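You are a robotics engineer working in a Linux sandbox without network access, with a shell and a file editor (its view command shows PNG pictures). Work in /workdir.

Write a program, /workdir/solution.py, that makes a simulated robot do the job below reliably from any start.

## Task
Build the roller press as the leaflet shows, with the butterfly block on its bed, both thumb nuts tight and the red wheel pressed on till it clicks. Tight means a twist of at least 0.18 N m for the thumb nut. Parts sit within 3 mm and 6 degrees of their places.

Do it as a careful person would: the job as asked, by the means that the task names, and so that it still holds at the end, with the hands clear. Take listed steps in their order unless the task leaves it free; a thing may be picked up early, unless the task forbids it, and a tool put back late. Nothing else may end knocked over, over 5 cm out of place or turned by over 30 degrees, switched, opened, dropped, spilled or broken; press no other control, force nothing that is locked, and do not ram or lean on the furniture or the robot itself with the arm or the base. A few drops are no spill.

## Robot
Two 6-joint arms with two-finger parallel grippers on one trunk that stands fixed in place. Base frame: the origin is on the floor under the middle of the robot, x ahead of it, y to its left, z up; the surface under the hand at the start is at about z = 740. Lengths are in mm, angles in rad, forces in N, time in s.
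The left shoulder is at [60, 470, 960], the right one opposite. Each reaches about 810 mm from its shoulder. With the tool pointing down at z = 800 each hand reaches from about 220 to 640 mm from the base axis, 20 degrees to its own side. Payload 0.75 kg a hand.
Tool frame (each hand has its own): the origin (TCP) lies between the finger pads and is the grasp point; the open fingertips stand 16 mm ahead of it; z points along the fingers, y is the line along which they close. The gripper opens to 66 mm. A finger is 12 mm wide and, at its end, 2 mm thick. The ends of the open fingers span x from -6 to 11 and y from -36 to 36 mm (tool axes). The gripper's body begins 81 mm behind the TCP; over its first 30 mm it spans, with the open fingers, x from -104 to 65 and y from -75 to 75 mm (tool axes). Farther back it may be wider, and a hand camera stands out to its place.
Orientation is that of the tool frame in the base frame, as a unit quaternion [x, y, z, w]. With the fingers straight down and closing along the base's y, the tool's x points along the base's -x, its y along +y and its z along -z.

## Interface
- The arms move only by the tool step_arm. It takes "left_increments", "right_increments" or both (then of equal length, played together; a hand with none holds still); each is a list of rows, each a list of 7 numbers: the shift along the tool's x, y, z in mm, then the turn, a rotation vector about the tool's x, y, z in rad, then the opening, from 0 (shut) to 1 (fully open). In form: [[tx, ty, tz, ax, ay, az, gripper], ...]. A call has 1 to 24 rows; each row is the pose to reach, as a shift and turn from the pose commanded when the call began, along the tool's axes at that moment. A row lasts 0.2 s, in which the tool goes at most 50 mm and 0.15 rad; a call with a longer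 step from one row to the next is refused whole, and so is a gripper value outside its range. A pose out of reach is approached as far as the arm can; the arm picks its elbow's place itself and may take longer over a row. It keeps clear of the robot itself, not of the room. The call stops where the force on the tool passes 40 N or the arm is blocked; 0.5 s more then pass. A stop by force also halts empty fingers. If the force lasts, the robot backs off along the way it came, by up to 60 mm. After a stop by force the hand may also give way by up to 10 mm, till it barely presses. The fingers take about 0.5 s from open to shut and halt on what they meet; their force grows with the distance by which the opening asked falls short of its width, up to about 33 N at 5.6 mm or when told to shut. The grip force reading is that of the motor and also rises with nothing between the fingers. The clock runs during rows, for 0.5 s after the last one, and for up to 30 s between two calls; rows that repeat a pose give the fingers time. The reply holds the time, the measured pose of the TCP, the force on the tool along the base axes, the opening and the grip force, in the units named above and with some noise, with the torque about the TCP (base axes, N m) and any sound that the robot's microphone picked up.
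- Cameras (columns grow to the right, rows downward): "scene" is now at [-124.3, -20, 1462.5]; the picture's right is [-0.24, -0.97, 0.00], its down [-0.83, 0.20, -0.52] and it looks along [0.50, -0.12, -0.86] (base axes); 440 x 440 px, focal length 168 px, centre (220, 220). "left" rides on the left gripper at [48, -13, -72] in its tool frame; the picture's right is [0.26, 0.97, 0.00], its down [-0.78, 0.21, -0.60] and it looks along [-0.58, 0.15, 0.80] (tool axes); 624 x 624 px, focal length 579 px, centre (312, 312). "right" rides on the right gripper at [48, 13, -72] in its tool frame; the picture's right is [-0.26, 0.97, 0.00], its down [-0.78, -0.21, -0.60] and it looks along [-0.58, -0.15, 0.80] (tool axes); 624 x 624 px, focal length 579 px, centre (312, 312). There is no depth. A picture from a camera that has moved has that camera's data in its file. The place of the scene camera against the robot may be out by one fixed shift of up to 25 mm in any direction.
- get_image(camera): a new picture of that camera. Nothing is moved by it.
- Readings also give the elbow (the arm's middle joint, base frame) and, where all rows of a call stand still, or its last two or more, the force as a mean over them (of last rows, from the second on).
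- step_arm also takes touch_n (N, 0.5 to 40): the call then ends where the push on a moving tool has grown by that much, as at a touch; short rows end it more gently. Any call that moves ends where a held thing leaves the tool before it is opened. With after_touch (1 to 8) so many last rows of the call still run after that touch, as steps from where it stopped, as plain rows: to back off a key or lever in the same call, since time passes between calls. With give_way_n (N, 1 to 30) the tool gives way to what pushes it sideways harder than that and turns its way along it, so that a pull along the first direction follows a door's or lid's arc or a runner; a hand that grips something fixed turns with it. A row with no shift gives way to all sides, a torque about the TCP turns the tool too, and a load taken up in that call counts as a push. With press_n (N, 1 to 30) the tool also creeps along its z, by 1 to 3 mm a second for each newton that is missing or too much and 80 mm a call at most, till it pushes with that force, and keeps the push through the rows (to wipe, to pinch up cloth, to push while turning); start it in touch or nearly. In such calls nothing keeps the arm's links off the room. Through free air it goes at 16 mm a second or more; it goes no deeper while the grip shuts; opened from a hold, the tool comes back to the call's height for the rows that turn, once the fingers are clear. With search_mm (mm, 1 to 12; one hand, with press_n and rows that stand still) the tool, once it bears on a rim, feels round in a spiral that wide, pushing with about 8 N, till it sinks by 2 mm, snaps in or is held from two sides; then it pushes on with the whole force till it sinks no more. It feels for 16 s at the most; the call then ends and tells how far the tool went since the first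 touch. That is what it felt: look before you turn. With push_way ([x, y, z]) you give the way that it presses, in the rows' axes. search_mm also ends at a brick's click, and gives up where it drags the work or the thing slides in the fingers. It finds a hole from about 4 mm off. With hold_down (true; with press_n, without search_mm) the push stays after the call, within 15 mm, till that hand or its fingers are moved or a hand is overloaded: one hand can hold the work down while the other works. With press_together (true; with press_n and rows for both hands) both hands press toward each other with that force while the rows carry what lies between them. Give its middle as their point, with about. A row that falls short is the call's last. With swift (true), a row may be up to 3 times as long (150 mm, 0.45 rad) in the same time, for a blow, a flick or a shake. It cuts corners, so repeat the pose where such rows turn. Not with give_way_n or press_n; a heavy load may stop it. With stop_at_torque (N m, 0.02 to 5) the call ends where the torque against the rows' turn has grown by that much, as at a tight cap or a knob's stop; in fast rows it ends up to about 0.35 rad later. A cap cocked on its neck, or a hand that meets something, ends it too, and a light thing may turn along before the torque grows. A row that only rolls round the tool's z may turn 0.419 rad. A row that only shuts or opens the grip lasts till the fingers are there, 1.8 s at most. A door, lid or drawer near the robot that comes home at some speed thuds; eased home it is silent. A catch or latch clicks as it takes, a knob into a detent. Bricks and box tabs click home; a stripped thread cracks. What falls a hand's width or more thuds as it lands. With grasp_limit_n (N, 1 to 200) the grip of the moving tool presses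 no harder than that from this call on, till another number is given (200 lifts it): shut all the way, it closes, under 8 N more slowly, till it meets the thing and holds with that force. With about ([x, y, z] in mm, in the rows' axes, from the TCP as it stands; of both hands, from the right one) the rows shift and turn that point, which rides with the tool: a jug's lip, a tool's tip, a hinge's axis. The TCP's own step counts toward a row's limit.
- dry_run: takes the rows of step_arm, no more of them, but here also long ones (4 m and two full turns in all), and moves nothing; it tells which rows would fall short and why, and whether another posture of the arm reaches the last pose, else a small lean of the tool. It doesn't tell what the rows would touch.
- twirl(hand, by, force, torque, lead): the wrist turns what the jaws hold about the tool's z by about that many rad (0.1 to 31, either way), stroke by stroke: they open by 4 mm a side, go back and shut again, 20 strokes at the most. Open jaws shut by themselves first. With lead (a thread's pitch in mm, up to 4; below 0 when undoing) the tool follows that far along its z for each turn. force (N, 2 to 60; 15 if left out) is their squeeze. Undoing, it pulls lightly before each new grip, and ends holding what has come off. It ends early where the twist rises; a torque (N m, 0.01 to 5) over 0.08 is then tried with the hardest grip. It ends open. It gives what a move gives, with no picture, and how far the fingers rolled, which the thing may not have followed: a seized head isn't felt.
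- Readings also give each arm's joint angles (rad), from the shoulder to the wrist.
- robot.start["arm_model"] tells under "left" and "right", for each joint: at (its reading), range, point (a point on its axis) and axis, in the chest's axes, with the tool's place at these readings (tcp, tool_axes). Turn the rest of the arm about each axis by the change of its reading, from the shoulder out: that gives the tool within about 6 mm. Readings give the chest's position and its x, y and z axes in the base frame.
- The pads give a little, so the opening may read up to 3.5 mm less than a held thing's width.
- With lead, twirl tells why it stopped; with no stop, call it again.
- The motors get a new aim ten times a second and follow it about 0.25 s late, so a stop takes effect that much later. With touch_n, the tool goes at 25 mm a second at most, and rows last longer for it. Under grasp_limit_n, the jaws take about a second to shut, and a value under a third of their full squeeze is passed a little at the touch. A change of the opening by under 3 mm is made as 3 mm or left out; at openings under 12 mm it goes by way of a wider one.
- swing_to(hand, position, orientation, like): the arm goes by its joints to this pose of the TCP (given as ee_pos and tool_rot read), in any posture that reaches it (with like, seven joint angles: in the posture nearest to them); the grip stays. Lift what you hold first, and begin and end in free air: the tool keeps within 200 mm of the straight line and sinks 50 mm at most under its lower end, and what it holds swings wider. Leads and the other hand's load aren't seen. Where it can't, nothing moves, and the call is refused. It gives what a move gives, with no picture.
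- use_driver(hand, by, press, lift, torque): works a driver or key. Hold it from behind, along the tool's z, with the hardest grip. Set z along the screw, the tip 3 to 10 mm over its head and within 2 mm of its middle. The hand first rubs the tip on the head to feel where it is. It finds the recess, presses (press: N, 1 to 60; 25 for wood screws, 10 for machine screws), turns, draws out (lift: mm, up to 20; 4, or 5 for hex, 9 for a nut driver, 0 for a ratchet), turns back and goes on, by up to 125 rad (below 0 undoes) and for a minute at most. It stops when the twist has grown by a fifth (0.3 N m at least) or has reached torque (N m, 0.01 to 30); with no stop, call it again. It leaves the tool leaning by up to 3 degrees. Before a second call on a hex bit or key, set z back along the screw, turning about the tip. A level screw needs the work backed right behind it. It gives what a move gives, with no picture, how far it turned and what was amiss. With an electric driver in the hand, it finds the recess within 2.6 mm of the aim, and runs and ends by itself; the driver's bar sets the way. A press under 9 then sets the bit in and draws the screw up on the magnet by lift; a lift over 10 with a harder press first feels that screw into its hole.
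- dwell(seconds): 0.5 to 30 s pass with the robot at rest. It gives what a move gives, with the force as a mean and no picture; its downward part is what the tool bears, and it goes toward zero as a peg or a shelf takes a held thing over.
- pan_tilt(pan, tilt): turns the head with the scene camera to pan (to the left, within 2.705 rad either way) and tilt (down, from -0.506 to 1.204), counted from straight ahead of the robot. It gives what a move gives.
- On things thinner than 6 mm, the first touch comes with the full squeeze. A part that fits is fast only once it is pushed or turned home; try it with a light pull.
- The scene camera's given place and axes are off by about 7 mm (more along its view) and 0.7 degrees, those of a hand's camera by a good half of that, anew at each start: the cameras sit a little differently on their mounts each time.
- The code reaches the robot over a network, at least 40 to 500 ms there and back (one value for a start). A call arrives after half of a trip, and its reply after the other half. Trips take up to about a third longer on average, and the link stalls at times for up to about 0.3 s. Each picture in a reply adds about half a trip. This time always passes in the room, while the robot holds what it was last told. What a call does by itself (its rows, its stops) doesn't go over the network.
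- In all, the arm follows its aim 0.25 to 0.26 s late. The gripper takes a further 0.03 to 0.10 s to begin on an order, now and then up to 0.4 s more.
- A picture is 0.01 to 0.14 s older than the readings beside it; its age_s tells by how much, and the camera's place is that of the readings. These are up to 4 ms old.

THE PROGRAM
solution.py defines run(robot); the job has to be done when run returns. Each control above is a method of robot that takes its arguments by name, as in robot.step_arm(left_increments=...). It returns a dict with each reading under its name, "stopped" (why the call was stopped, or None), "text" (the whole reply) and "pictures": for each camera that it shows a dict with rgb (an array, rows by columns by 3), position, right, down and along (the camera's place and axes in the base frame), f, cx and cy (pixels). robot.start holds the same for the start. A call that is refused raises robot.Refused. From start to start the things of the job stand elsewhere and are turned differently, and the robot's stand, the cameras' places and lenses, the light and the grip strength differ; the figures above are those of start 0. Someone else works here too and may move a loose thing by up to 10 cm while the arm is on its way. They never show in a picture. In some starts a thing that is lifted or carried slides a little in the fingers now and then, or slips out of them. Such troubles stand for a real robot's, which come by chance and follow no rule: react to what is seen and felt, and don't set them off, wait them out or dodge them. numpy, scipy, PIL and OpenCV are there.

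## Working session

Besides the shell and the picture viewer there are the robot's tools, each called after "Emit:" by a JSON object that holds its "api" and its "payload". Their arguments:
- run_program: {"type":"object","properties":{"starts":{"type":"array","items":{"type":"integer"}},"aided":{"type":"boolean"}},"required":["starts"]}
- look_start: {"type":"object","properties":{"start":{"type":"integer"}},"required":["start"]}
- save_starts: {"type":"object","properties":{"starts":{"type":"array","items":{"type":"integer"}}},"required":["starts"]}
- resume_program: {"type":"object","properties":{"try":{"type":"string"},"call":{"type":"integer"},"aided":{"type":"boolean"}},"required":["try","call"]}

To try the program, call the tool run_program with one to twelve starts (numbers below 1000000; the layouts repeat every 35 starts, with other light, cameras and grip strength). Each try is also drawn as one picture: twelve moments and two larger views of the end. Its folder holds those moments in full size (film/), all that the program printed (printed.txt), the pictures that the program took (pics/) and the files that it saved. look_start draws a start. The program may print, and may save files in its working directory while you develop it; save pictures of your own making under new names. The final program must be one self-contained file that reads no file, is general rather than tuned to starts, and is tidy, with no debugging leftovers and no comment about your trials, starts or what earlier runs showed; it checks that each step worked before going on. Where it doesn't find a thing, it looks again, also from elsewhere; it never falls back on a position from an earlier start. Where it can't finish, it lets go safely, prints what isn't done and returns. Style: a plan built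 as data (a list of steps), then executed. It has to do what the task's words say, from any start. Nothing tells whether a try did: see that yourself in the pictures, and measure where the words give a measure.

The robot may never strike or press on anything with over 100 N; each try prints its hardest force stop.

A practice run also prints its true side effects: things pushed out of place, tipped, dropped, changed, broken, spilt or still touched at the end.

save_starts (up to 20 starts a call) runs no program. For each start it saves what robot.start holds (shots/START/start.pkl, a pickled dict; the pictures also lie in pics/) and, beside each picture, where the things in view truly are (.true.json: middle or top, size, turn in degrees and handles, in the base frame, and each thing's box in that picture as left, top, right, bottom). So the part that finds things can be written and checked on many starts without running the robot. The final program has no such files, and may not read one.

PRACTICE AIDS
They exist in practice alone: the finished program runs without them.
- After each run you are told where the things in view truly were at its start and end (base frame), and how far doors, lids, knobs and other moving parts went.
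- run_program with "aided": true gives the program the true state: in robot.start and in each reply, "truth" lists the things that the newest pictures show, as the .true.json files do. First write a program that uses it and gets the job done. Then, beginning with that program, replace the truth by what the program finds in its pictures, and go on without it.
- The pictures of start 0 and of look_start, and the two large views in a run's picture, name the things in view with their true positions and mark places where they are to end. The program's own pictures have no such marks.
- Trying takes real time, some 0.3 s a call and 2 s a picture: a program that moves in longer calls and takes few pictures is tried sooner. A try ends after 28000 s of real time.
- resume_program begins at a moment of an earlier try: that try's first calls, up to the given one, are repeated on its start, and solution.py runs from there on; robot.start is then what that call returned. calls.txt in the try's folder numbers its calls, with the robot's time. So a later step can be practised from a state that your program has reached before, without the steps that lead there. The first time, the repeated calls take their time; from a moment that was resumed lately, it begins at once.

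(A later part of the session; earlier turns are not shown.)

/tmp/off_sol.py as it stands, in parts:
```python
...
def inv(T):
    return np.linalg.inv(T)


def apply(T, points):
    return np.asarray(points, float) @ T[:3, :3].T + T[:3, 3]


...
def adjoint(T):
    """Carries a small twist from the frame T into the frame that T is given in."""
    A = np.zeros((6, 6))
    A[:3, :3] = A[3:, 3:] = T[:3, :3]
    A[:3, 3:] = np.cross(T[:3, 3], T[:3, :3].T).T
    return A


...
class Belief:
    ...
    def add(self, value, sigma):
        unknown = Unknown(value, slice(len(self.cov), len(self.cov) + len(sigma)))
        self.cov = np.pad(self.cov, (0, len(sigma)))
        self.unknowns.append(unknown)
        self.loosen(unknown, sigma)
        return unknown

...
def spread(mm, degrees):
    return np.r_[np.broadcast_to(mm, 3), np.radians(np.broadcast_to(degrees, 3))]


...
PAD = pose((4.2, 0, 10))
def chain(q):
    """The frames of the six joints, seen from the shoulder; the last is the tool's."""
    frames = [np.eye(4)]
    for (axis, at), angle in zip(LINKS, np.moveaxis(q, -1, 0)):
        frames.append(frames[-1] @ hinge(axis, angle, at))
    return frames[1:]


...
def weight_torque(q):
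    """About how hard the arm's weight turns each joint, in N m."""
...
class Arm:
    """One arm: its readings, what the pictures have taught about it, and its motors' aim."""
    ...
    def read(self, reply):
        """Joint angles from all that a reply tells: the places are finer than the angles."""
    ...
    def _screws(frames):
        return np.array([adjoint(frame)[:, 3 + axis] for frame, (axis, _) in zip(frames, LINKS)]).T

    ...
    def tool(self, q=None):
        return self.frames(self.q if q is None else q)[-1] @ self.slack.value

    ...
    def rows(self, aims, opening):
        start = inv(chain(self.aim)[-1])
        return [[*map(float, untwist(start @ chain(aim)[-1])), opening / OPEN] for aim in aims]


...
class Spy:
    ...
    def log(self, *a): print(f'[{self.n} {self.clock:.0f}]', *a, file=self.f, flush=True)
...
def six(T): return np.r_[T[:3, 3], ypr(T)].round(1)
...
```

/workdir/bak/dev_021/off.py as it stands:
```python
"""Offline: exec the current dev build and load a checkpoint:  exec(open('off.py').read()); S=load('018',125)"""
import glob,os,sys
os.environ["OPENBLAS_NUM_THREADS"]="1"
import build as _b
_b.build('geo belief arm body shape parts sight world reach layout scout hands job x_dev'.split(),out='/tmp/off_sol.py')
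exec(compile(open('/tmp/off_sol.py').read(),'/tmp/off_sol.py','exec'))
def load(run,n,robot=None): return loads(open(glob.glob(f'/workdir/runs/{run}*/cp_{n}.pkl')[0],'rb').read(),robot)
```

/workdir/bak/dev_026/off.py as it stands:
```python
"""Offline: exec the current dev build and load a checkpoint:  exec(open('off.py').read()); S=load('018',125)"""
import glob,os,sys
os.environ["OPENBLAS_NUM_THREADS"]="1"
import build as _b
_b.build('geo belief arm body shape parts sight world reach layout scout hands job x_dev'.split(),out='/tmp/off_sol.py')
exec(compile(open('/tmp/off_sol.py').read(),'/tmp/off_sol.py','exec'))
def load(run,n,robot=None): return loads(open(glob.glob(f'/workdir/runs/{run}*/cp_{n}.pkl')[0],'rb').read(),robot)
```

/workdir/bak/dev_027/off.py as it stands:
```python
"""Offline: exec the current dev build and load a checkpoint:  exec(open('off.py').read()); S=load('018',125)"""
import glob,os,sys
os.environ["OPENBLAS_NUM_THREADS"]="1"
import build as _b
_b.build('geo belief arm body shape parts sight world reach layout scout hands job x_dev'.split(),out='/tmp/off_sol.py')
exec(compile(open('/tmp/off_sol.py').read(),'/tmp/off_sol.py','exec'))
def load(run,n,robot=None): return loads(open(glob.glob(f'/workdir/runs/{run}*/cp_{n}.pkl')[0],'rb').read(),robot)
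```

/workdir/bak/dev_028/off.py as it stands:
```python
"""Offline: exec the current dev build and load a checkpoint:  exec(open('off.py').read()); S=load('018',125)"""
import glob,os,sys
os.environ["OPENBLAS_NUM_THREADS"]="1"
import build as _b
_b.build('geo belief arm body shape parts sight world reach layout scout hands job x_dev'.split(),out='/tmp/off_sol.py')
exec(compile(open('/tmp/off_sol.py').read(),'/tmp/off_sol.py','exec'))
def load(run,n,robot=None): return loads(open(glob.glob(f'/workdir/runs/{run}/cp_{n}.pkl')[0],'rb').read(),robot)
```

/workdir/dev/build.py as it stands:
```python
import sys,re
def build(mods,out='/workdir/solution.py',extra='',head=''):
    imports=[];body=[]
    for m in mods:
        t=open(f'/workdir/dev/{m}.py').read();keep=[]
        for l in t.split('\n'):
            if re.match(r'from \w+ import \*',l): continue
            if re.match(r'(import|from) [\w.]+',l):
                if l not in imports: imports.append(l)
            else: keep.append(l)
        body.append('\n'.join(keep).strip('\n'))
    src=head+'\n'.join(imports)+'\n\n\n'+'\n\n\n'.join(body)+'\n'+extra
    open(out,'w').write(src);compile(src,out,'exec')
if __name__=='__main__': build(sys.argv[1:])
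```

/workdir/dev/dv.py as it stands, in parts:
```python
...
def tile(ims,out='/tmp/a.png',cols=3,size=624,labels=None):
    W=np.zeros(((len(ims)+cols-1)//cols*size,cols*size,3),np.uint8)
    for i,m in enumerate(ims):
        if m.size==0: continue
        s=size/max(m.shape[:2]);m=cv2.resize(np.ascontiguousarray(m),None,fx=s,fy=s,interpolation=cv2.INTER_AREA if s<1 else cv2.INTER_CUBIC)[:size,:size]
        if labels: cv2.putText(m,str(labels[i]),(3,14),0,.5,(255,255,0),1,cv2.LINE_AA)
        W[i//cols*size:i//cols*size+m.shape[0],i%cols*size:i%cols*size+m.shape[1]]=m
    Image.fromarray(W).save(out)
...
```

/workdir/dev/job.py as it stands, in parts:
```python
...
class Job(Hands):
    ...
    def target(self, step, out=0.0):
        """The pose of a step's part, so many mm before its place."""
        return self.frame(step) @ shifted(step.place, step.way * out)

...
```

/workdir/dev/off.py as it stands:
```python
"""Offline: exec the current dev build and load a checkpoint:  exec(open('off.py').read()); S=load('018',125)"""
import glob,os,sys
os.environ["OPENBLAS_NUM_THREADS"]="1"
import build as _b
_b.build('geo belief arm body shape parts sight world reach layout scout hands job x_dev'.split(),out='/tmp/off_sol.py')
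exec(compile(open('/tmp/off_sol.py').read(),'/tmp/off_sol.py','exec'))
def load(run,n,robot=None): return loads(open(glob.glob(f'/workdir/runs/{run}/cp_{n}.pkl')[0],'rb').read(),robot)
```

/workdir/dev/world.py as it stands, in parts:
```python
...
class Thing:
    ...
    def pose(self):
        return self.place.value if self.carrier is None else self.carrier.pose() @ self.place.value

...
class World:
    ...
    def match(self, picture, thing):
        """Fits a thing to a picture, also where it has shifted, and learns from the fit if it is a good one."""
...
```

```bash
cd /workdir/dev; ls ../runs/028_start7/cp_* | tr '\n' ' '; cat > /tmp/t.py <<'E'
exec(open('off.py').read())
S=load('028_start7',740)
st=S.steps[13]; a=st.thing.carrier
print(a.name,(a.trim*1000).round(1).T)
m=np.loadtxt('../runs/028_start7/motors.txt')
for r in m[(m[:,0]>=719)&(m[:,0]<=757)]:
    if r[1]==0: print(int(r[0]),six(inv(S.target(st))@a.tool(r[2:8])@PAD),((r[8:14]-r[2:8])*1000).round(), r[14:20])
for n in (109,282,430,563,658,698):
    S=load('028_start7',n); print(n,[(b.trim*1000).round().T.astype(int).tolist() for b in S.body.arms])
E
python3 - < /tmp/t.py
```

```text
../runs/028_start7/cp_109.pkl ../runs/028_start7/cp_151.pkl ../runs/028_start7/cp_192.pkl ../runs/028_start7/cp_228.pkl ../runs/028_start7/cp_282.pkl ../runs/028_start7/cp_322.pkl ../runs/028_start7/cp_361.pkl ../runs/028_start7/cp_395.pkl ../runs/028_start7/cp_430.pkl ../runs/028_start7/cp_467.pkl ../runs/028_start7/cp_523.pkl ../runs/028_start7/cp_529.pkl ../runs/028_start7/cp_563.pkl ../runs/028_start7/cp_569.pkl ../runs/028_start7/cp_652.pkl ../runs/028_start7/cp_658.pkl ../runs/028_start7/cp_698.pkl ../runs/028_start7/cp_740.pkl right [[ -0.8   0.2   9.5   0.2  -2.4   1.2]
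 [  0.1  -0.5 -13.4  -1.3  -3.2  -2.2]]
719 [   0.8    0.7   27.2 -179.3    0.3   14.9] [ -3. -10.  -8.   2.  -0.  -2.] [-1.  1.  1.  1. -1. -1.]
722 [   3.1    0.9   18.5 -179.4   -0.1   15.1] [ -4. -17.  14.   1. -16.   1.] [-1.  1.  1.  1. -1. -1.]
725 [   3.2    0.9   18.5 -179.6   -0.4   15.1] [-5.  1. -6. -0. -6. -1.] [-1.  1.  1. -1. -1. -1.]
728 [   3.1    1.    18.5 -179.6   -0.4   15.1] [ -1. -26.  -0.   2.  -5.   1.] [-1.  1.  1. -1. -1. -1.]
729 [  3.2   0.4  29.6 179.9  -1.   15. ] [  4. -49.   5.  -7.  -3.   1.] [ 1. -1.  1. -1.  1.  1.]
732 [  3.4   0.5  28.5 179.8  -1.1  15.2] [  4. -48.  13.  -6. -13.   2.] [ 1. -1.  1. -1. -1. -1.]
735 [  2.    2.1  27.3 179.3  -0.9  15.2] [  2. -37.  -8.  -1.   1.   1.] [ 1. -1.  1. -1. -1.  1.]
738 [  2.2   0.5  18.4 178.9  -1.   15.2] [-3. -5. -3. -3. -1.  2.] [-1.  1.  1. -1. -1.  1.]
741 [  2.5   0.5  18.4 179.   -1.1  15.2] [ -0. -23.   1.  -1.  -2.   1.] [-1.  1.  1. -1. -1.  1.]
742 [  2.3   0.6  18.3 179.   -1.1  15.2] [ -0. -23.   0.  -1.  -2.   1.] [-1.  1.  1. -1. -1.  1.]
743 [  2.3   0.4  18.6 178.9  -1.2  15.2] [-0.  4. -3. -1.  1.  1.] [-1.  1.  1. -1. -1.  1.]
744 [  2.1  -0.1  18.5 179.5  -1.3   0.5] [-1.  4. -3.  4.  1. 11.] [-1.  1.  1. -1. -1.  1.]
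745 [  2.1  -0.   18.4 179.6  -1.3   0.3] [ -0. -24.   2.  -2.  -4.  -1.] [-1.  1.  1. -1. -1.  1.]
746 [  1.8  -0.1  17.2 179.6  -1.3   0.3] [ -0. -24.  -2.  -2.  -2.  -1.] [-1.  1.  1. -1. -1.  1.]
747 [ -9.2   2.4  17.2 179.9   2.  160.3] [ -0. -23.  -1.  -2.  -8.   2.] [-1.  1.  1. -1. -1.  1.]
748 [  -0.5   -3.2   16.3 -179.3   -1.   -39.8] [ -0. -23.  -6.  -0.  -2.  -7.] [-1.  1.  1. -1. -1.  1.]
751 [ -3.3  -0.6  11.2 179.8   1.4 -39.6] [  5.  -0. -28.   1.  11.   7.] [ 1.  1. -1.  1.  1.  1.]
752 [ -5.2  -0.    8.9 179.6   1.9 -39.6] [  1. -18.  -9.  -1.   1.   3.] [ 1.  1. -1.  1.  1.  1.]
753 [ -3.8   2.9   8.4 179.8   1.7 -39.3] [ -4. -16. -14.  -2.   8.   3.] [ 1.  1. -1.  1.  1.  1.]
754 [ -3.7   2.7   8.7 179.6   1.7 -39.3] [ 0.  4.  7.  2. -5.  2.] [ 1.  1. -1.  1.  1.  1.]
755 [   0.8    6.4    7.9 -179.     1.2 -101.6] [-8.  5.  3. -1. 18. 27.] [ 1.  1. -1.  1.  1.  1.]
756 [   1.9    6.3    8.1 -178.6    1.3 -109.5] [-8.  5.  3. -1. 23. 29.] [ 1.  1. -1.  1.  1.  1.]
757 [   2.     6.4    7.9 -178.6    1.5 -117.5] [-8.  4.  5. -1. 23. 28.] [ 1.  1. -1.  1.  1.  1.]
109 [[[-2, 3, 1, 0, 0, -1], [0, 0, -4, -1, -2, 0]], [[1, 0, 1, 2, 2, -2], [-1, 2, -1, 0, -2, 0]]]
282 [[[0, -2, 2, 3, 2, 2], [-1, -2, -5, 2, 1, 1]], [[-3, 2, 3, 2, -4, 0], [1, -2, -2, 0, -2, 4]]]
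430 [[[1, -6, 10, 0, -1, 1], [1, -4, -6, -1, -5, -2]], [[-3, -2, -3, 2, 6, -2], [-2, 2, 1, -1, -5, 0]]]
563 [[[-2, -1, 3, 3, -2, -2], [-1, -2, -4, 2, -2, 2]], [[0, 1, -2, -2, 2, 3], [-2, -1, 0, 0, -3, 0]]]
658 [[[2, 0, 2, 1, 1, 2], [0, 0, 1, 0, -1, 1]], [[-1, 1, 1, 0, -1, 3], [0, -1, 0, 0, 0, -2]]]
698 [[[4, -2, 4, 1, -1, -1], [1, -2, -1, 0, -1, -1]], [[1, 2, -11, -1, 4, 2], [-2, 0, -2, -2, -2, -1]]]
```

```bash
cd /workdir/dev; cat > /tmp/fr.py <<'E'
exec(open('off.py').read())
import re
def data(run):
    m=np.loadtxt(f'../runs/{run}/motors.txt'); bad=set()
    for l in open(f'../runs/{run}/log.txt'):
        g=re.match(r'\[(\d+) \d+\] +(adv|roll|push|bring (\S+)|took|TROUBLE)',l)
        if g and not (g.group(3) and float(g.group(3))>=13 and 0): bad.add(int(g.group(1))) if not (g.group(3) and float(g.group(3))>12.5) else 0
    sited=[int(l[1:].split()[0]) for l in open(f'../runs/{run}/log.txt') if 'SITED' in l][0]
    out={}
    for side in (0,1):
        r=m[m[:,1]==side]; rows=[]
        for p,c in zip(r,r[1:]):
            dq=c[2:8]-p[2:8]; way=c[14:20]
            d=np.linalg.norm((chain(c[8:14])[-1]-chain(p[8:14])[-1])[:3,3]); dm=np.linalg.norm((chain(c[2:8])[-1]-chain(p[2:8])[-1])[:3,3])
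            if int(c[0]) in bad or dm<1.5 or abs(c[26]-p[26])>2 or (sited-45<c[0]<sited and c[26]<20): continue
            moved=(abs(dq)>0.0015)&(np.sign(dq)==way)|(abs(dq)>0.03)
            rows.append((c[0],c[2:8],c[8:14]-c[2:8],way,moved,np.linalg.norm(dq),dm))
        out[side]=rows
    return out
D={(s,k):v for s in (0,2,7,8,11,18,26,30) for k,v in data(f'028_start{s}').items()}
pickle.dump(D,open('/tmp/D.pkl','wb'))
R=[r for v in D.values() for r in v]; print(len(R))
q=np.array([r[1] for r in R]);e=np.array([r[2] for r in R])*1000;w=np.array([r[3] for r in R]);mv=np.array([r[4] for r in R]);G=weight_torque(q)
from scipy.optimize import least_squares
for j in range(6):
    k=mv[:,j]&(q[:,2]>1.0)
    A=np.c_[np.ones(len(q)),G[:,j],w[:,j],w[:,j]*abs(G[:,j])][k]
    x=least_squares(lambda x:A@x-e[k,j],np.zeros(4),loss='soft_l1',f_scale=2).x
    res=A@x-e[k,j]
    print(j,k.sum(),x.round(2),'mad',(1.48*np.median(abs(res))).round(2),'G range',np.percentile(G[k,j],[5,50,95]).round(2))
    for key,v in D.items():
        pass
E
python3 - < /tmp/fr.py
```

```text
2199
0 1224 [ 0.24 -0.95  2.55  0.  ] mad 2.0 G range [0. 0. 0.]
1 1528 [-0.5  -2.6   3.42  1.4 ] mad 3.14 G range [2.49 7.36 9.15]
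2 1515 [-0.73 -1.91  6.29 -0.  ] mad 4.52 G range [2.5  3.6  3.89]
3 1357 [  0.24 -11.88   1.32   5.21] mad 2.81 G range [-0.26  0.01  0.24]
4 1546 [ 0.13 -4.81  3.39 -0.32] mad 4.18 G range [-0.31 -0.    0.23]
5 1400 [ 0.09 -0.    2.65  0.  ] mad 4.32 G range [-0.  0.  0.]
```

```bash
cd /workdir/dev; cat > /tmp/fr2.py <<'E'
exec(open('off.py').read())
D=pickle.load(open('/tmp/D.pkl','rb'))
def nominal(q,way,v=0):
    G=weight_torque(q)
    if v==0:
        load=G[1]; return way*np.array([3,4.5+1.2*abs(load),7,3,5,3])-np.array([0,1+2.4*load,8,0,1.5,0])
    return way*(np.array([2.6,3.4,6.3,1.5,3.4,2.6])+abs(G)*np.array([0,1.4,0,5,0,0]))-G*np.array([0,2.67,2.12,12,5,0])
def jac(q):
    f=chain(q); S=Arm._screws(f); p=apply(f[-1],PAD[:3,3]); J=adjoint(pose(-p))@S
    return J/1000   # mm, rad per mrad
def rep(name,E,sel=None):
    E=np.array(E); n=np.linalg.norm(E[:,:3],axis=1)
    print(name,len(E),'median %.2f p75 %.2f p90 %.2f p97 %.2f'%tuple(np.percentile(n,[50,75,90,97])),'z mad %.2f'%(1.48*np.median(abs(E[:,2]))),'deg %.2f'%np.degrees(np.median(np.linalg.norm(E[:,3:],axis=1))))
def run(make,name,v):
    E=[];Es=[]
    for key,rows in D.items():
        est=make()
        for n,q,e,w,mv,dist,dm in rows:
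            r=e*1000-nominal(q,w,v); err=(r-est.pred(w))*mv
            if mv[:3].sum()>=2: E.append(jac(q)@err); 
            if mv[:3].sum()>=2 and dm<15: Es.append(jac(q)@err)
            est.learn(q,r,w,mv,dist)
    rep(name,E);rep('   short',Es)
class No:
    def pred(s,w): return 0
    def learn(s,*a): pass
class Old:
    def __init__(s): s.t,s.c=np.zeros((6,2)),np.tile(np.diag([4.,2])**2,(6,1,1))
    def pred(s,w): return s.t[:,0]+w*s.t[:,1]
    def learn(s,q,r,w,mv,dist):
        miss=r-s.pred(w); far=min(dist/.4,1); s.c+=np.diag(np.array([.3,.3])**2+far*np.array([2,1])**2)
        noise=np.where(np.arange(6)<3,.2,2)+min(dist/.05,1)*.7
        for j in np.flatnonzero(mv&(abs(miss)<30)):
            tie=s.c[j]@(1,w[j]);g=tie/(tie@(1,w[j])+noise[j]**2);s.t[j]+=g*miss[j];s.c[j]-=np.outer(g,tie)
class New:
    def __init__(s,mm=.6,deg=.1,white=1,qo=1,qf=.1,keep=1,q0=.2):
        s.t,s.c=np.zeros(12),np.diag([2.]*6+[1.5]*6)**2; s.p=mm,deg,white,qo,qf,keep,q0
    def pred(s,w): return s.t[:6]+w*s.t[6:]
    def learn(s,q,r,w,mv,dist):
        mm,deg,white,qo,qf,keep,q0=s.p; far=min(dist/.4,1)
        s.c+=np.diag([q0**2+far*qo**2]*6+[far*qf**2]*6)
        Ji=np.linalg.inv(jac(q)); R=Ji@np.diag(spread(mm,deg)**2)@Ji.T+white**2*np.eye(6)
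        H=np.c_[np.eye(6),np.diag(w)][mv]; R=R[mv][:,mv]; miss=(r-s.pred(w))[mv]
        if not mv.any(): return
        Sx=H@s.c@H.T+R; d=miss@np.linalg.solve(Sx,miss)/mv.sum()
        Sx=Sx*max(1,d/2)
        K=s.c@H.T@np.linalg.inv(Sx); s.t+=K@miss; s.c-=K@H@s.c
if 'NORUN' not in globals():
  run(No,'none v0',0);run(No,'none v1',1);run(Old,'old',0)
  for kw in [{},dict(qo=.3),dict(qo=.1,qf=0.03,q0=.05),dict(mm=.3,qo=.3),dict(mm=.3,white=2,qo=.3),dict(qo=2,q0=1)]:
    run(lambda:New(**kw),str(kw),1)
E
python3 - < /tmp/fr2.py
```

```text
none v0 2020 median 1.59 p75 2.36 p90 3.54 p97 6.35 z mad 1.18 deg 0.32
   short 287 median 1.99 p75 4.12 p90 8.67 p97 29.07 z mad 1.90 deg 0.36
none v1 2020 median 1.30 p75 1.94 p90 3.07 p97 5.93 z mad 1.03 deg 0.27
   short 287 median 1.56 p75 3.44 p90 8.71 p97 29.66 z mad 1.55 deg 0.32
old 2020 median 2.00 p75 3.29 p90 6.14 p97 21.23 z mad 1.54 deg 0.37
   short 287 median 2.17 p75 4.46 p90 11.18 p97 28.45 z mad 1.75 deg 0.38
{} 2020 median 1.32 p75 1.93 p90 2.92 p97 5.42 z mad 1.01 deg 0.27
   short 287 median 1.46 p75 2.78 p90 8.12 p97 28.41 z mad 1.20 deg 0.29
{'qo': 0.3} 2020 median 1.26 p75 1.88 p90 2.85 p97 5.37 z mad 0.99 deg 0.26
   short 287 median 1.47 p75 2.81 p90 8.38 p97 28.80 z mad 1.26 deg 0.30
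{'qo': 0.1, 'qf': 0.03, 'q0': 0.05} 2020 median 1.24 p75 1.87 p90 2.96 p97 5.56 z mad 0.98 deg 0.26
   short 287 median 1.50 p75 3.13 p90 8.47 p97 28.99 z mad 1.37 deg 0.30
{'mm': 0.3, 'qo': 0.3} 2020 median 1.26 p75 1.91 p90 2.82 p97 5.47 z mad 0.99 deg 0.26
   short 287 median 1.47 p75 2.79 p90 8.38 p97 28.92 z mad 1.27 deg 0.30
{'mm': 0.3, 'white': 2, 'qo': 0.3} 2020 median 1.26 p75 1.88 p90 2.84 p97 5.48 z mad 1.02 deg 0.26
   short 287 median 1.46 p75 2.82 p90 8.32 p97 28.82 z mad 1.39 deg 0.30
{'qo': 2, 'q0': 1} 2020 median 1.43 p75 2.10 p90 3.10 p97 5.63 z mad 1.09 deg 0.29
   short 287 median 1.52 p75 2.97 p90 7.74 p97 26.68 z mad 1.30 deg 0.32
```

```bash
cd /workdir/dev; cat > /tmp/fr3.py <<'E'
NORUN=1
exec(open('/tmp/fr2.py').read())
from scipy.optimize import least_squares
R=[(k,)+r for k,v in D.items() for r in v if r[4][:5].all()]
print(len(R))
key=np.array([r[0] for r in R]);q=np.array([r[2] for r in R]);e=np.array([r[3] for r in R])*1000;w=np.array([r[4] for r in R]);mv=np.array([r[5] for r in R]);dm=np.array([r[7] for r in R]);G=weight_torque(q)
J=np.array([jac(x) for x in q])*np.array([1,1,1,100,100,100])[:,None]
def fit(feats,name,show=True):
    A=np.stack([np.eye(6)[j]*f[:,None] for j,f,_ in feats],-1)
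    JA=(J*mv[:,None,:])@A; Je=((J*mv[:,None,:])@e[...,None])[...,0]
    x=least_squares(lambda x:(JA@x-Je).ravel(),np.zeros(len(feats)),jac=lambda x:JA.reshape(-1,len(feats)),loss='cauchy',f_scale=1).x
    E=JA@x-Je; E[:,3:]/=100; rep(name,E)
    if show: print({f'{j}{n}':round(v,2) for (j,_,n),v in zip(feats,x)})
    return E,e-A@x
one=np.ones(len(q))
base=[(j,w[:,j],'w') for j in range(6)]+[(j,G[:,j],'G') for j in (1,2,3,4)]+[(1,w[:,1]*abs(G[:,1]),'wG')]
E,res=fit(base,'base')
fit(base+[(j,one,'1') for j in range(6)]+[(j,w[:,j]*abs(G[:,j]),'wG') for j in (2,3,4)],'more')
fit(base+[(0,w[:,0]*abs(G[:,1]),'wG1'),(1,G[:,2],'G2'),(2,G[:,4],'G4'),(4,np.cos(q[:,1]+q[:,2]+q[:,4]),'cx')],'cross')
fit(base+[(j,w[:,j]*(dm<20),'short') for j in range(5)],'short')
print('radial/tangent/z mad',[ (1.48*np.median(abs(v))).round(2) for v in (E[:,0]*np.cos(q[:,0])+E[:,1]*np.sin(q[:,0]),-E[:,0]*np.sin(q[:,0])+E[:,1]*np.cos(q[:,0]),E[:,2])])
for k in D:
    s=(key==k).all(1); print(k,s.sum(),np.median(E[s,:3],0).round(2),'fric',[np.median((res*w)[s&(q[:,2]>.9),j]).round(1) for j in range(6)],'off',[np.median(res[s&(q[:,2]>.9),j]).round(1) for j in range(6)])
for a,b in ((0,.7),(.7,.9),(.9,1.2),(1.2,1.6),(1.6,3)):
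    s=(q[:,2]>a)&(q[:,2]<b); rep(f'q2 {a}',E[s])
E
python3 - < /tmp/fr3.py | sed 's/np.float64//g'
```

```text
1378
base 1378 median 1.25 p75 1.82 p90 2.59 p97 4.24 z mad 0.91 deg 0.27
{'0w': (2.57), '1w': (2.39), '2w': (6.31), '3w': (1.7), '4w': (2.81), '5w': (2.52), '1G': (-2.63), '2G': (-2.13), '3G': (-12.69), '4G': (-6.09), '1wG': (1.48)}
more 1378 median 1.24 p75 1.80 p90 2.58 p97 4.19 z mad 0.90 deg 0.27
{'0w': (2.56), '1w': (2.38), '2w': (6.24), '3w': (1.39), '4w': (2.82), '5w': (2.53), '1G': (-2.6), '2G': (-2.16), '3G': (-12.35), '4G': (-6.15), '1wG': (1.48), '01': (0.03), '11': (-0.44), '21': (0.34), '31': (0.42), '41': (-0.27), '51': (-0.26), '2wG': (0.02), '3wG': (3.02), '4wG': (-0.07)}
cross 1378 median 1.25 p75 1.80 p90 2.56 p97 4.18 z mad 0.90 deg 0.27
{'0w': (2.92), '1w': (2.24), '2w': (6.31), '3w': (1.69), '4w': (2.8), '5w': (2.51), '1G': (-2.53), '2G': (-2.02), '3G': (-13.04), '4G': (-5.27), '1wG': (1.49), '0wG1': (-0.05), '1G2': (-0.29), '2G4': (-0.87), '4cx': (0.37)}
short 1378 median 1.25 p75 1.81 p90 2.57 p97 4.28 z mad 0.90 deg 0.27
{'0w': (2.6), '1w': (2.52), '2w': (6.34), '3w': (1.56), '4w': (2.86), '5w': (2.53), '1G': (-2.64), '2G': (-2.13), '3G': (-12.67), '4G': (-6.07), '1wG': (1.45), '0short': (-0.14), '1short': (0.36), '2short': (-0.26), '3short': (1.0), '4short': (-0.4)}
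radial/tangent/z mad [(0.8), (0.74), (0.91)]
(0, 0) 74 [-0.03 -0.21 -0.08] fric [(-0.9), (1.0), (1.3), (0.5), (1.2), (0.1)] off [(0.9), (-0.2), (-0.0), (-1.3), (0.3), (1.5)]
(0, 1) 69 [-0.45 -0.24  0.52] fric [(0.3), (-0.0), (-1.0), (0.8), (-0.9), (-0.2)] off [(1.2), (1.9), (-1.3), (-0.6), (0.2), (0.1)]
(2, 0) 89 [-0.11 -0.13 -0.1 ] fric [(-0.6), (0.1), (1.3), (0.2), (1.0), (2.4)] off [(0.3), (-0.4), (-0.8), (0.2), (0.1), (1.1)]
(2, 1) 89 [0.12 0.28 0.38] fric [(0.5), (1.2), (-0.0), (0.9), (-0.0), (0.6)] off [(-0.1), (-0.6), (1.4), (-0.3), (-2.6), (-0.9)]
(7, 0) 86 [-0.22 -0.23  0.63] fric [(-0.2), (0.1), (-0.2), (-0.2), (-0.1), (1.1)] off [(0.1), (1.8), (-0.3), (1.2), (-1.5), (0.4)]
(7, 1) 77 [ 0.04 -0.28 -0.12] fric [(0.5), (-0.1), (-1.0), (-0.3), (0.6), (0.8)] off [(1.1), (-0.7), (1.4), (-0.2), (-0.6), (0.4)]
(8, 0) 103 [-0.5  -0.27 -0.07] fric [(-0.0), (0.4), (-0.5), (0.2), (0.4), (0.9)] off [(-0.6), (0.6), (-1.3), (1.2), (-0.3), (-0.6)]
(8, 1) 79 [-0.01 -0.16 -0.23] fric [(-0.5), (0.7), (-1.1), (0.0), (0.6), (-0.2)] off [(0.7), (-0.7), (-0.1), (-0.6), (-0.6), (-0.3)]
(11, 0) 126 [ 0.59 -0.56  0.21] fric [(0.4), (0.2), (2.9), (-0.3), (1.7), (0.3)] off [(1.0), (-0.1), (1.6), (1.1), (-0.9), (3.1)]
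(11, 1) 112 [ 0.11 -0.44 -0.1 ] fric [(0.1), (0.6), (-0.2), (0.4), (-0.1), (1.1)] off [(0.9), (-0.2), (-0.0), (-0.5), (1.1), (0.4)]
(18, 0) 85 [-0.05 -0.02  0.13] fric [(-0.5), (0.3), (-0.8), (-0.6), (1.0), (-1.0)] off [(-0.2), (0.4), (-0.2), (0.9), (0.4), (-1.3)]
(18, 1) 74 [ 0.35 -0.16 -0.07] fric [(0.0), (0.3), (1.1), (-0.0), (1.1), (0.1)] off [(-0.2), (-0.8), (1.2), (-0.4), (0.5), (-0.1)]
(26, 0) 42 [0.04 0.04 0.15] fric [(0.4), (-0.2), (0.9), (-0.2), (0.0), (1.3)] off [(-0.6), (0.6), (-0.2), (0.6), (1.2), (-0.6)]
(26, 1) 51 [-0.11 -0.16 -0.34] fric [(-0.5), (-0.4), (-0.8), (0.8), (-0.0), (1.5)] off [(1.0), (-1.0), (0.7), (-0.8), (0.2), (0.4)]
(30, 0) 121 [-0.06 -0.04  0.13] fric [(0.2), (0.1), (0.7), (0.4), (-0.1), (0.2)] off [(-0.2), (0.9), (-1.5), (-0.0), (0.9), (-0.3)]
(30, 1) 101 [ 0.76 -0.34 -0.89] fric [(0.6), (-0.2), (0.9), (-0.2), (1.7), (-1.3)] off [(-0.7), (-4.0), (2.6), (0.8), (0.2), (-2.5)]
q2 0 38 median 1.29 p75 1.73 p90 2.74 p97 5.92 z mad 0.94 deg 0.27
q2 0.7 143 median 1.44 p75 2.13 p90 3.19 p97 6.12 z mad 1.02 deg 0.27
q2 0.9 360 median 1.30 p75 1.96 p90 2.81 p97 4.32 z mad 1.11 deg 0.27
q2 1.2 329 median 1.26 p75 1.84 p90 2.49 p97 4.61 z mad 0.92 deg 0.27
q2 1.6 508 median 1.18 p75 1.64 p90 2.23 p97 3.25 z mad 0.79 deg 0.26
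```

```bash
cd /workdir/dev; cat sight.py
```

```text
from parts import *
from belief import *


def ramp(x, none, full):
    return np.clip((x - none) / (full - none), 0, 1)


def glare(v):
    return np.maximum(ramp(v, 1.3, 1.5), ramp(v, 1.03, 1.15) * ramp(v / v.max(), 0.8, 0.9))


PAINTS = {
    "green": lambda r, b, v: ramp(r, -0.08, -0.25) * ramp(b, 0.25, 0.1),
    "teal": lambda r, b, v: ramp(r, -0.15, -0.4) * ramp(b, -0.3, -0.15) * ramp(b, 0.45, 0.3),
    "gold": lambda r, b, v: np.maximum(ramp(b, -0.35, -0.6) * ramp(r, 0.8, 0.55), 0.85 * glare(v)),
    "blue": lambda r, b, v: ramp(b, 0.1, 0.25) * ramp(r, -0.05, -0.2),
    "red": lambda r, b, v: ramp(r, 0.35, 0.6),
    "warm": lambda r, b, v: ramp(r - b, 0, 0.15) * ramp(r, -0.2, -0.1),
    "white": lambda r, b, v: ramp(v, 0.25, 0.55) * ramp(abs(r - b - 0.2), 0.6, 0.3) * ramp(r, -0.2, -0.1),
    "paper": lambda r, b, v: ramp(v, 0.6, 1.1) * ramp(abs(r - b - 0.1), 0.35, 0.15),
    "steel": lambda r, b, v: ramp(np.hypot(r, b), 0.5, 0.25),
    "grey": lambda r, b, v: ramp(r - b, 0.24, 0.12) * ramp(v, 0.3, 0.55) * ramp(r, -0.3, -0.15),
    "dark": lambda r, b, v: (0.45 + 0.55 * ramp(v, 0.95, 0.65)) * ramp(v, 1.2, 1) * ramp(np.hypot(r, b), 0.45, 0.25),
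    "black": lambda r, b, v: (0.3 * ramp(v, 0.7, 0.45) + 0.7 * ramp(v, 0.95, 0.78)) * ramp(np.hypot(r, b), 0.5, 0.3),
}


class Picture:
    """One picture, and the fitting of shapes to its edges. Poses here are in the camera's frame."""

    def __init__(self, data, eye, covers):
        self.rgb, self.eye, self.q, self.covers = data["rgb"], eye, eye.q, covers
        self.f, self.centre = data["f"], np.array([data["cx"], data["cy"]]) - 0.5
        self.size = np.array(self.rgb.shape[1::-1])
        self.tones = cv2.GaussianBlur(16 * np.sqrt(self.rgb.astype(np.float32) + 8), (0, 0), 0.7)
        self._maps = {}

    def pose(self):
        return self.eye.camera(self.q)

    def pixels(self, points):
        return points[..., :2] / np.maximum(points[..., 2:], 1) * self.f + self.centre

    def paint(self, name):
        """How well each pixel matches a paint."""
        if name not in self._maps:
            red, green, blue = cv2.GaussianBlur(self.rgb.astype(np.float32) + 6, (0, 0), 1).transpose(2, 0, 1)
            self._maps[name] = PAINTS[name](np.log(red / green), np.log(blue / green), green / np.percentile(green, 70))
        return self._maps[name]

    def slopes(self):
        """How clearly an edge runs across each of eight directions at each pixel."""
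        if "slopes" not in self._maps:
            gx, gy = cv2.Sobel(self.tones, -1, 1, 0) / 8, cv2.Sobel(self.tones, -1, 0, 1) / 8
            xx, xy, yy = (cv2.GaussianBlur((a * b).sum(2), (0, 0), 0.8) for a, b in ((gx, gx), (gx, gy), (gy, gy)))
            total = np.sqrt(xx + yy)
            sharp = np.maximum(total - 0.7 * cv2.GaussianBlur(total, (0, 0), 3) - 0.4, 0)
            clear = sharp / (sharp + 2)
            self._maps["slopes"] = [clear * ((xx * c * c + 2 * xy * c * s + yy * s * s) / (xx + yy + 1e-3)) ** 4
                                    for c, s in circle(1, n=16)[:8].astype(np.float32)]
        return self._maps["slopes"]

    def shows(self, points, blockers):
        """Which points lie within the picture with nothing in front of them."""
        u = self.pixels(points)
        clear = (points[:, 2] > 15) & (u > 3).all(1) & (u < self.size - 4).all(1)
        for solid, T, grow in blockers:
            middle = apply(T, solid.middle)
            along = np.clip(points @ middle / (points * points).sum(1), 0, 1)
            k = np.flatnonzero(clear & (np.linalg.norm(along[:, None] * points - middle, axis=1) < solid.radius + grow))
            if len(k):
                back = inv(T)
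                clear[k] = ~solid.hides(back[:3, 3], apply(back, points[k]), grow)
        return clear

    def edge_lines(self, shape, T, blockers, most=400):
        """For the edge points in view: pixel, normal, weight, and how the pose moves them along the normal."""
        k, outline = shape.edges_from(inv(T)[:3, 3])
        total = len(k)
        keep = np.flatnonzero(self.shows(apply(T, shape.points[k]), blockers))
        share = len(keep) / max(total, 1)
        keep = keep[np.unique(np.linspace(0, len(keep) - 1, min(most, len(keep))).astype(int))]
        k, P = k[keep], apply(T, shape.points[k[keep]])
        u = self.pixels(P)
        t = unit(self.pixels(P + 0.05 * shape.along[k] @ T[:3, :3].T) - u + 1e-12)
        n = np.c_[-t[:, 1], t[:, 0]]
        g = self.f / P[:, 2:] * np.c_[n, -(n * P[:, :2]).sum(1) / P[:, 2]] @ T[:3, :3]
        J = np.c_[g, np.cross(shape.points[k], g)]
        if shape.spin is not None:
            J[:, 3 + shape.spin] = 0
        return u, n, np.where(outline[keep], 1, 0.5), J, share

    def peaks(self, u, n, reach):
        """The sharpest edges that cross each normal within reach: their offsets and how clear they are."""
        s = np.arange(-reach - 3, reach + 3.1, 0.5)
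        lines = u[:, None] + s[:, None] * n[:, None]
        across = []
        for side in (-2, -1, 0, 1, 2):
            at = (lines + side * (n[:, None, ::-1] * (1, -1))).astype(np.float32)
            across.append(cv2.remap(self.tones, at[..., 0], at[..., 1], cv2.INTER_LINEAR, borderMode=cv2.BORDER_REPLICATE))
        change = np.array(across)[:, :, 4:] - np.array(across)[:, :, :-4]
        slope = np.linalg.norm(change.mean(0), axis=2) / 2
        steady = 2 * slope / (np.linalg.norm(change, axis=3).mean(0) + 0.3)
        before, here, after = slope[:, 3:-5], slope[:, 4:-4], slope[:, 5:-3]
        sharp = np.maximum(here - 0.7 * np.minimum(slope[:, :-8], slope[:, 8:]), 0) * steady[:, 4:-4] ** 2
        clear = np.where((here >= before) & (here > after), sharp ** 2 / (sharp ** 2 + 6), 0)
        offset = s[6:-6] + 0.25 * (before - after) / np.minimum(before - 2 * here + after, -1e-6)
        best = np.argsort(-clear, axis=1)[:, :int(2 + reach / 3)]
        clear = np.take_along_axis(clear, best, 1)
        return np.where(clear > 0, np.take_along_axis(offset, best, 1), 0), clear

    def fit(self, shape, start, cov, blockers, guess=None, known=False):
        """The pose near start, within the doubt cov, at which the shape's edges lie best on the picture's.

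        The paint counts for little if it is known what the thing is."""
        stiff, root = inv(cov), np.linalg.cholesky(cov)
        rng = np.random.default_rng(0)
        T = start if guess is None else guess
        for wide in (1, 0.25, 0, 0):
            u, n, weight, J, share = self.edge_lines(shape, T, blockers, 150 if wide else 400)
            if len(u) < 15:
                return None
            home = untwist(inv(T) @ start)
            blur = wide * np.percentile(np.linalg.norm(J @ root, axis=1), 80)
            if wide and blur < 0.6:
                continue
            offset, clear = self.peaks(u, n, min(int(2.5 * blur + 2.5), 60))
            worth = weight[:, None] * clear * min(1, 60 / weight.sum())
            tries = np.zeros((1, 6))
            if wide:
                tries = np.vstack([tries, wide * rng.normal(size=(500, 6)) * rng.uniform(0.3, 1.4, (500, 1)) @ root.T])
            for sigma, keep in zip(np.geomspace(max(blur / 2.5, 0.9), 0.7, 6), (40, 40, 20, 20, 10, 10)):
                miss = offset - (tries @ J.T)[..., None]
                near = worth * np.exp(-0.5 * np.minimum((miss / sigma) ** 2, 50))
                score = near.max(2).sum(1) - 0.25 * ((tries - home) @ stiff * (tries - home)).sum(1)
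                top = np.argsort(-score)[:keep]
                nearest = near[top].argmax(2)[..., None]
                w = np.take_along_axis(near[top], nearest, 2)[..., 0] / (0.7 * sigma) ** 2
                miss = np.take_along_axis(miss[top], nearest, 2)[..., 0]
                information = J.T * w[:, None] @ J
                pull = (w * miss) @ J
                step = np.linalg.solve(information + stiff, (pull + (home - tries[top]) @ stiff)[..., None])[..., 0]
                tries = tries[top] + step
            T = T @ twist(tries[0])
        moved = untwist(inv(start) @ T)
        hit = (clear * np.exp(-0.5 * (offset - J @ tries[0][:, None]) ** 2 / 0.9 ** 2)).max(1)
        overall, across = hit @ weight / weight.sum(), weight * (circle(1, n=12)[:6] @ n.T) ** 4
        edges = np.sqrt(overall * ((across @ hit + 4 * overall) / (across.sum(1) + 4)).min())
        return Fit(T, information[0], pull[0] + information[0] @ (moved - step[0]), edges,
                   max(self.paint_match(shape, T, blockers), 0.7 * known), share, moved @ stiff @ moved)

    def paint_match(self, shape, T, blockers):
        k = shape.spots_from(inv(T)[:3, 3])
        k = k[self.shows(apply(T, shape.spots[k]), blockers)]
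        x, y = self.pixels(apply(T, shape.spots[k])).round().astype(int).T
        shares = [(self.paint(name)[y, x][shape.paint[k] == name]) for name in set(shape.paint[k])]
        weights = [np.sqrt(len(share)) for share in shares]
        return np.average([share.mean() for share in shares], weights=weights) if shares else 0.5

    def scan(self, shape, poses, odds, count=5):
        """Slides the shape over the picture near each pose; gives the best few with their scores."""
        radius = shape.radius * self.f / apply(poses[0], shape.middle)[2]
        cell = max(1, round(2 ** (round(2 * np.log2(radius / 18)) / 2)))
        reach, names = int(0.8 * radius / cell) + 2, sorted(set(shape.paint) - {""})
        maps = self._coarse(cell, names)
        edges, spots = (np.array(k) for k in zip(*(shape.glance(eye) for eye in inv(poses)[:, :3, 3])))
        turned = lambda points: points @ poses[:, :3, :3].transpose(0, 2, 1) + poses[:, None, :3, 3]
        u = self.pixels(turned(shape.points[edges]))
        t = self.pixels(turned(shape.points[edges] + 0.1 * shape.along[edges])) - u
        layer = np.round(np.arctan2(t[..., 0], -t[..., 1]) / (np.pi / 8)).astype(int) % 8
        windows = np.lib.stride_tricks.sliding_window_view(maps, (2 * reach + 1,) * 2, axis=(1, 2))

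        def mean(layers, at):
            x, y = np.moveaxis(np.clip(((at + 0.5) // cell).astype(int) + 48 - reach, 0, windows.shape[1] - 1), -1, 0)
            return sum(windows[layers[:, i], y[:, i], x[:, i]] for i in range(layers.shape[1])) / layers.shape[1]

        paint = mean(8 + np.searchsorted(names, shape.paint[spots]), self.pixels(turned(shape.spots[spots])))
        scores = (mean(layer, u) * paint ** 2).reshape(len(poses), -1) * np.c_[odds]
        found = []
        for i in np.argsort(-scores.max(1))[:40]:
            y, x = np.divmod(scores[i].argmax(), 2 * reach + 1)
            depth = apply(poses[i], shape.middle)[2]
            T = shifted(poses[i], np.array([x - reach, y - reach, 0]) * cell * depth / self.f)
            if len(found) < count and all(shape_gap(shape, T, other) > 0.22 for _, other in found):
                found.append((scores[i].max(), T))
        return found

    def covered(self):
        """Where the robot fills the picture."""
        if "covered" not in self._maps:
            mask = np.zeros(self.rgb.shape[:2], np.uint8)
            for solid, T, _ in self.covers:
                for piece in solid.pieces:
                    points = apply(T, piece)
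                    if (points[:, 2] > 5).all():
                        cv2.fillConvexPoly(mask, cv2.convexHull(self.pixels(points).astype(np.int32)), 1)
            self._maps["covered"] = cv2.dilate(mask, np.ones((9, 9))) > 0
        return self._maps["covered"]

    def _coarse(self, cell, names):
        layers = []
        for name in [*range(8), *names]:
            if (name, cell) not in self._maps:
                painted = isinstance(name, str)
                fine = self.paint(name) if painted else cv2.dilate(self.slopes()[name], np.ones((cell | 1, cell | 1)))
                unseen = 0.6 if painted else 0.15
                fine = np.where(self.covered(), np.float32(unseen), fine)
                small = cv2.resize(fine, None, fx=1 / cell, fy=1 / cell, interpolation=cv2.INTER_AREA)
                self._maps[name, cell] = np.pad(cv2.GaussianBlur(small, (0, 0), 0.8), 48, constant_values=unseen)
            layers.append(self._maps[name, cell])
        return np.array(layers)

    def blobs(self, name, radius, wanted):
        """The middles of patches of a paint, of about this radius in pixels."""
        paint = cv2.resize(self.paint(name) * ~self.covered(), None, fx=0.25, fy=0.25, interpolation=cv2.INTER_AREA)
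        busy = cv2.resize(np.max(self.slopes(), axis=0), paint.shape[::-1], interpolation=cv2.INTER_AREA)
        full = cv2.GaussianBlur(paint, (0, 0), radius / 10)
        heat = full * cv2.GaussianBlur(busy * cv2.dilate(paint, np.ones((3, 3))), (0, 0), radius / 7) * (full > 0.2)
        while heat.max() > 0.004:
            y, x = np.unravel_index(heat.argmax(), heat.shape)
            cv2.circle(heat, (int(x), int(y)), int(radius / 4) + 1, 0, -1)
            ray = np.r_[(np.array([x, y]) * 4 + 1.5 - self.centre) / self.f, 1]
            if wanted(ray):
                yield ray


def shape_gap(shape, A, B):
    """How unlike two poses of a shape are, in radii."""
    step = untwist(inv(A) @ B)
    turn = np.linalg.norm(step[3:])
    if shape.spin is not None:
        turn = np.linalg.norm(A[:3, shape.spin] - B[:3, shape.spin])
    return turn + np.linalg.norm(apply(A, shape.middle) - apply(B, shape.middle)) / shape.radius


class Fit:
    """A pose fitted to a picture: how sure it is, and how well edges and paint bear it out."""

    def __init__(self, T, information, pull, edges, paint, share, surprise):
        self.T, self.information, self.pull = T, information, pull
        self.edges, self.paint, self.share, self.surprise = edges, paint, share, surprise
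        self.quality = edges * min(1, paint / 0.8)
        self.good = self.quality > 0.45 and surprise < 40
        self.verdict = self.quality - 0.4 if surprise < 40 else -0.3
```

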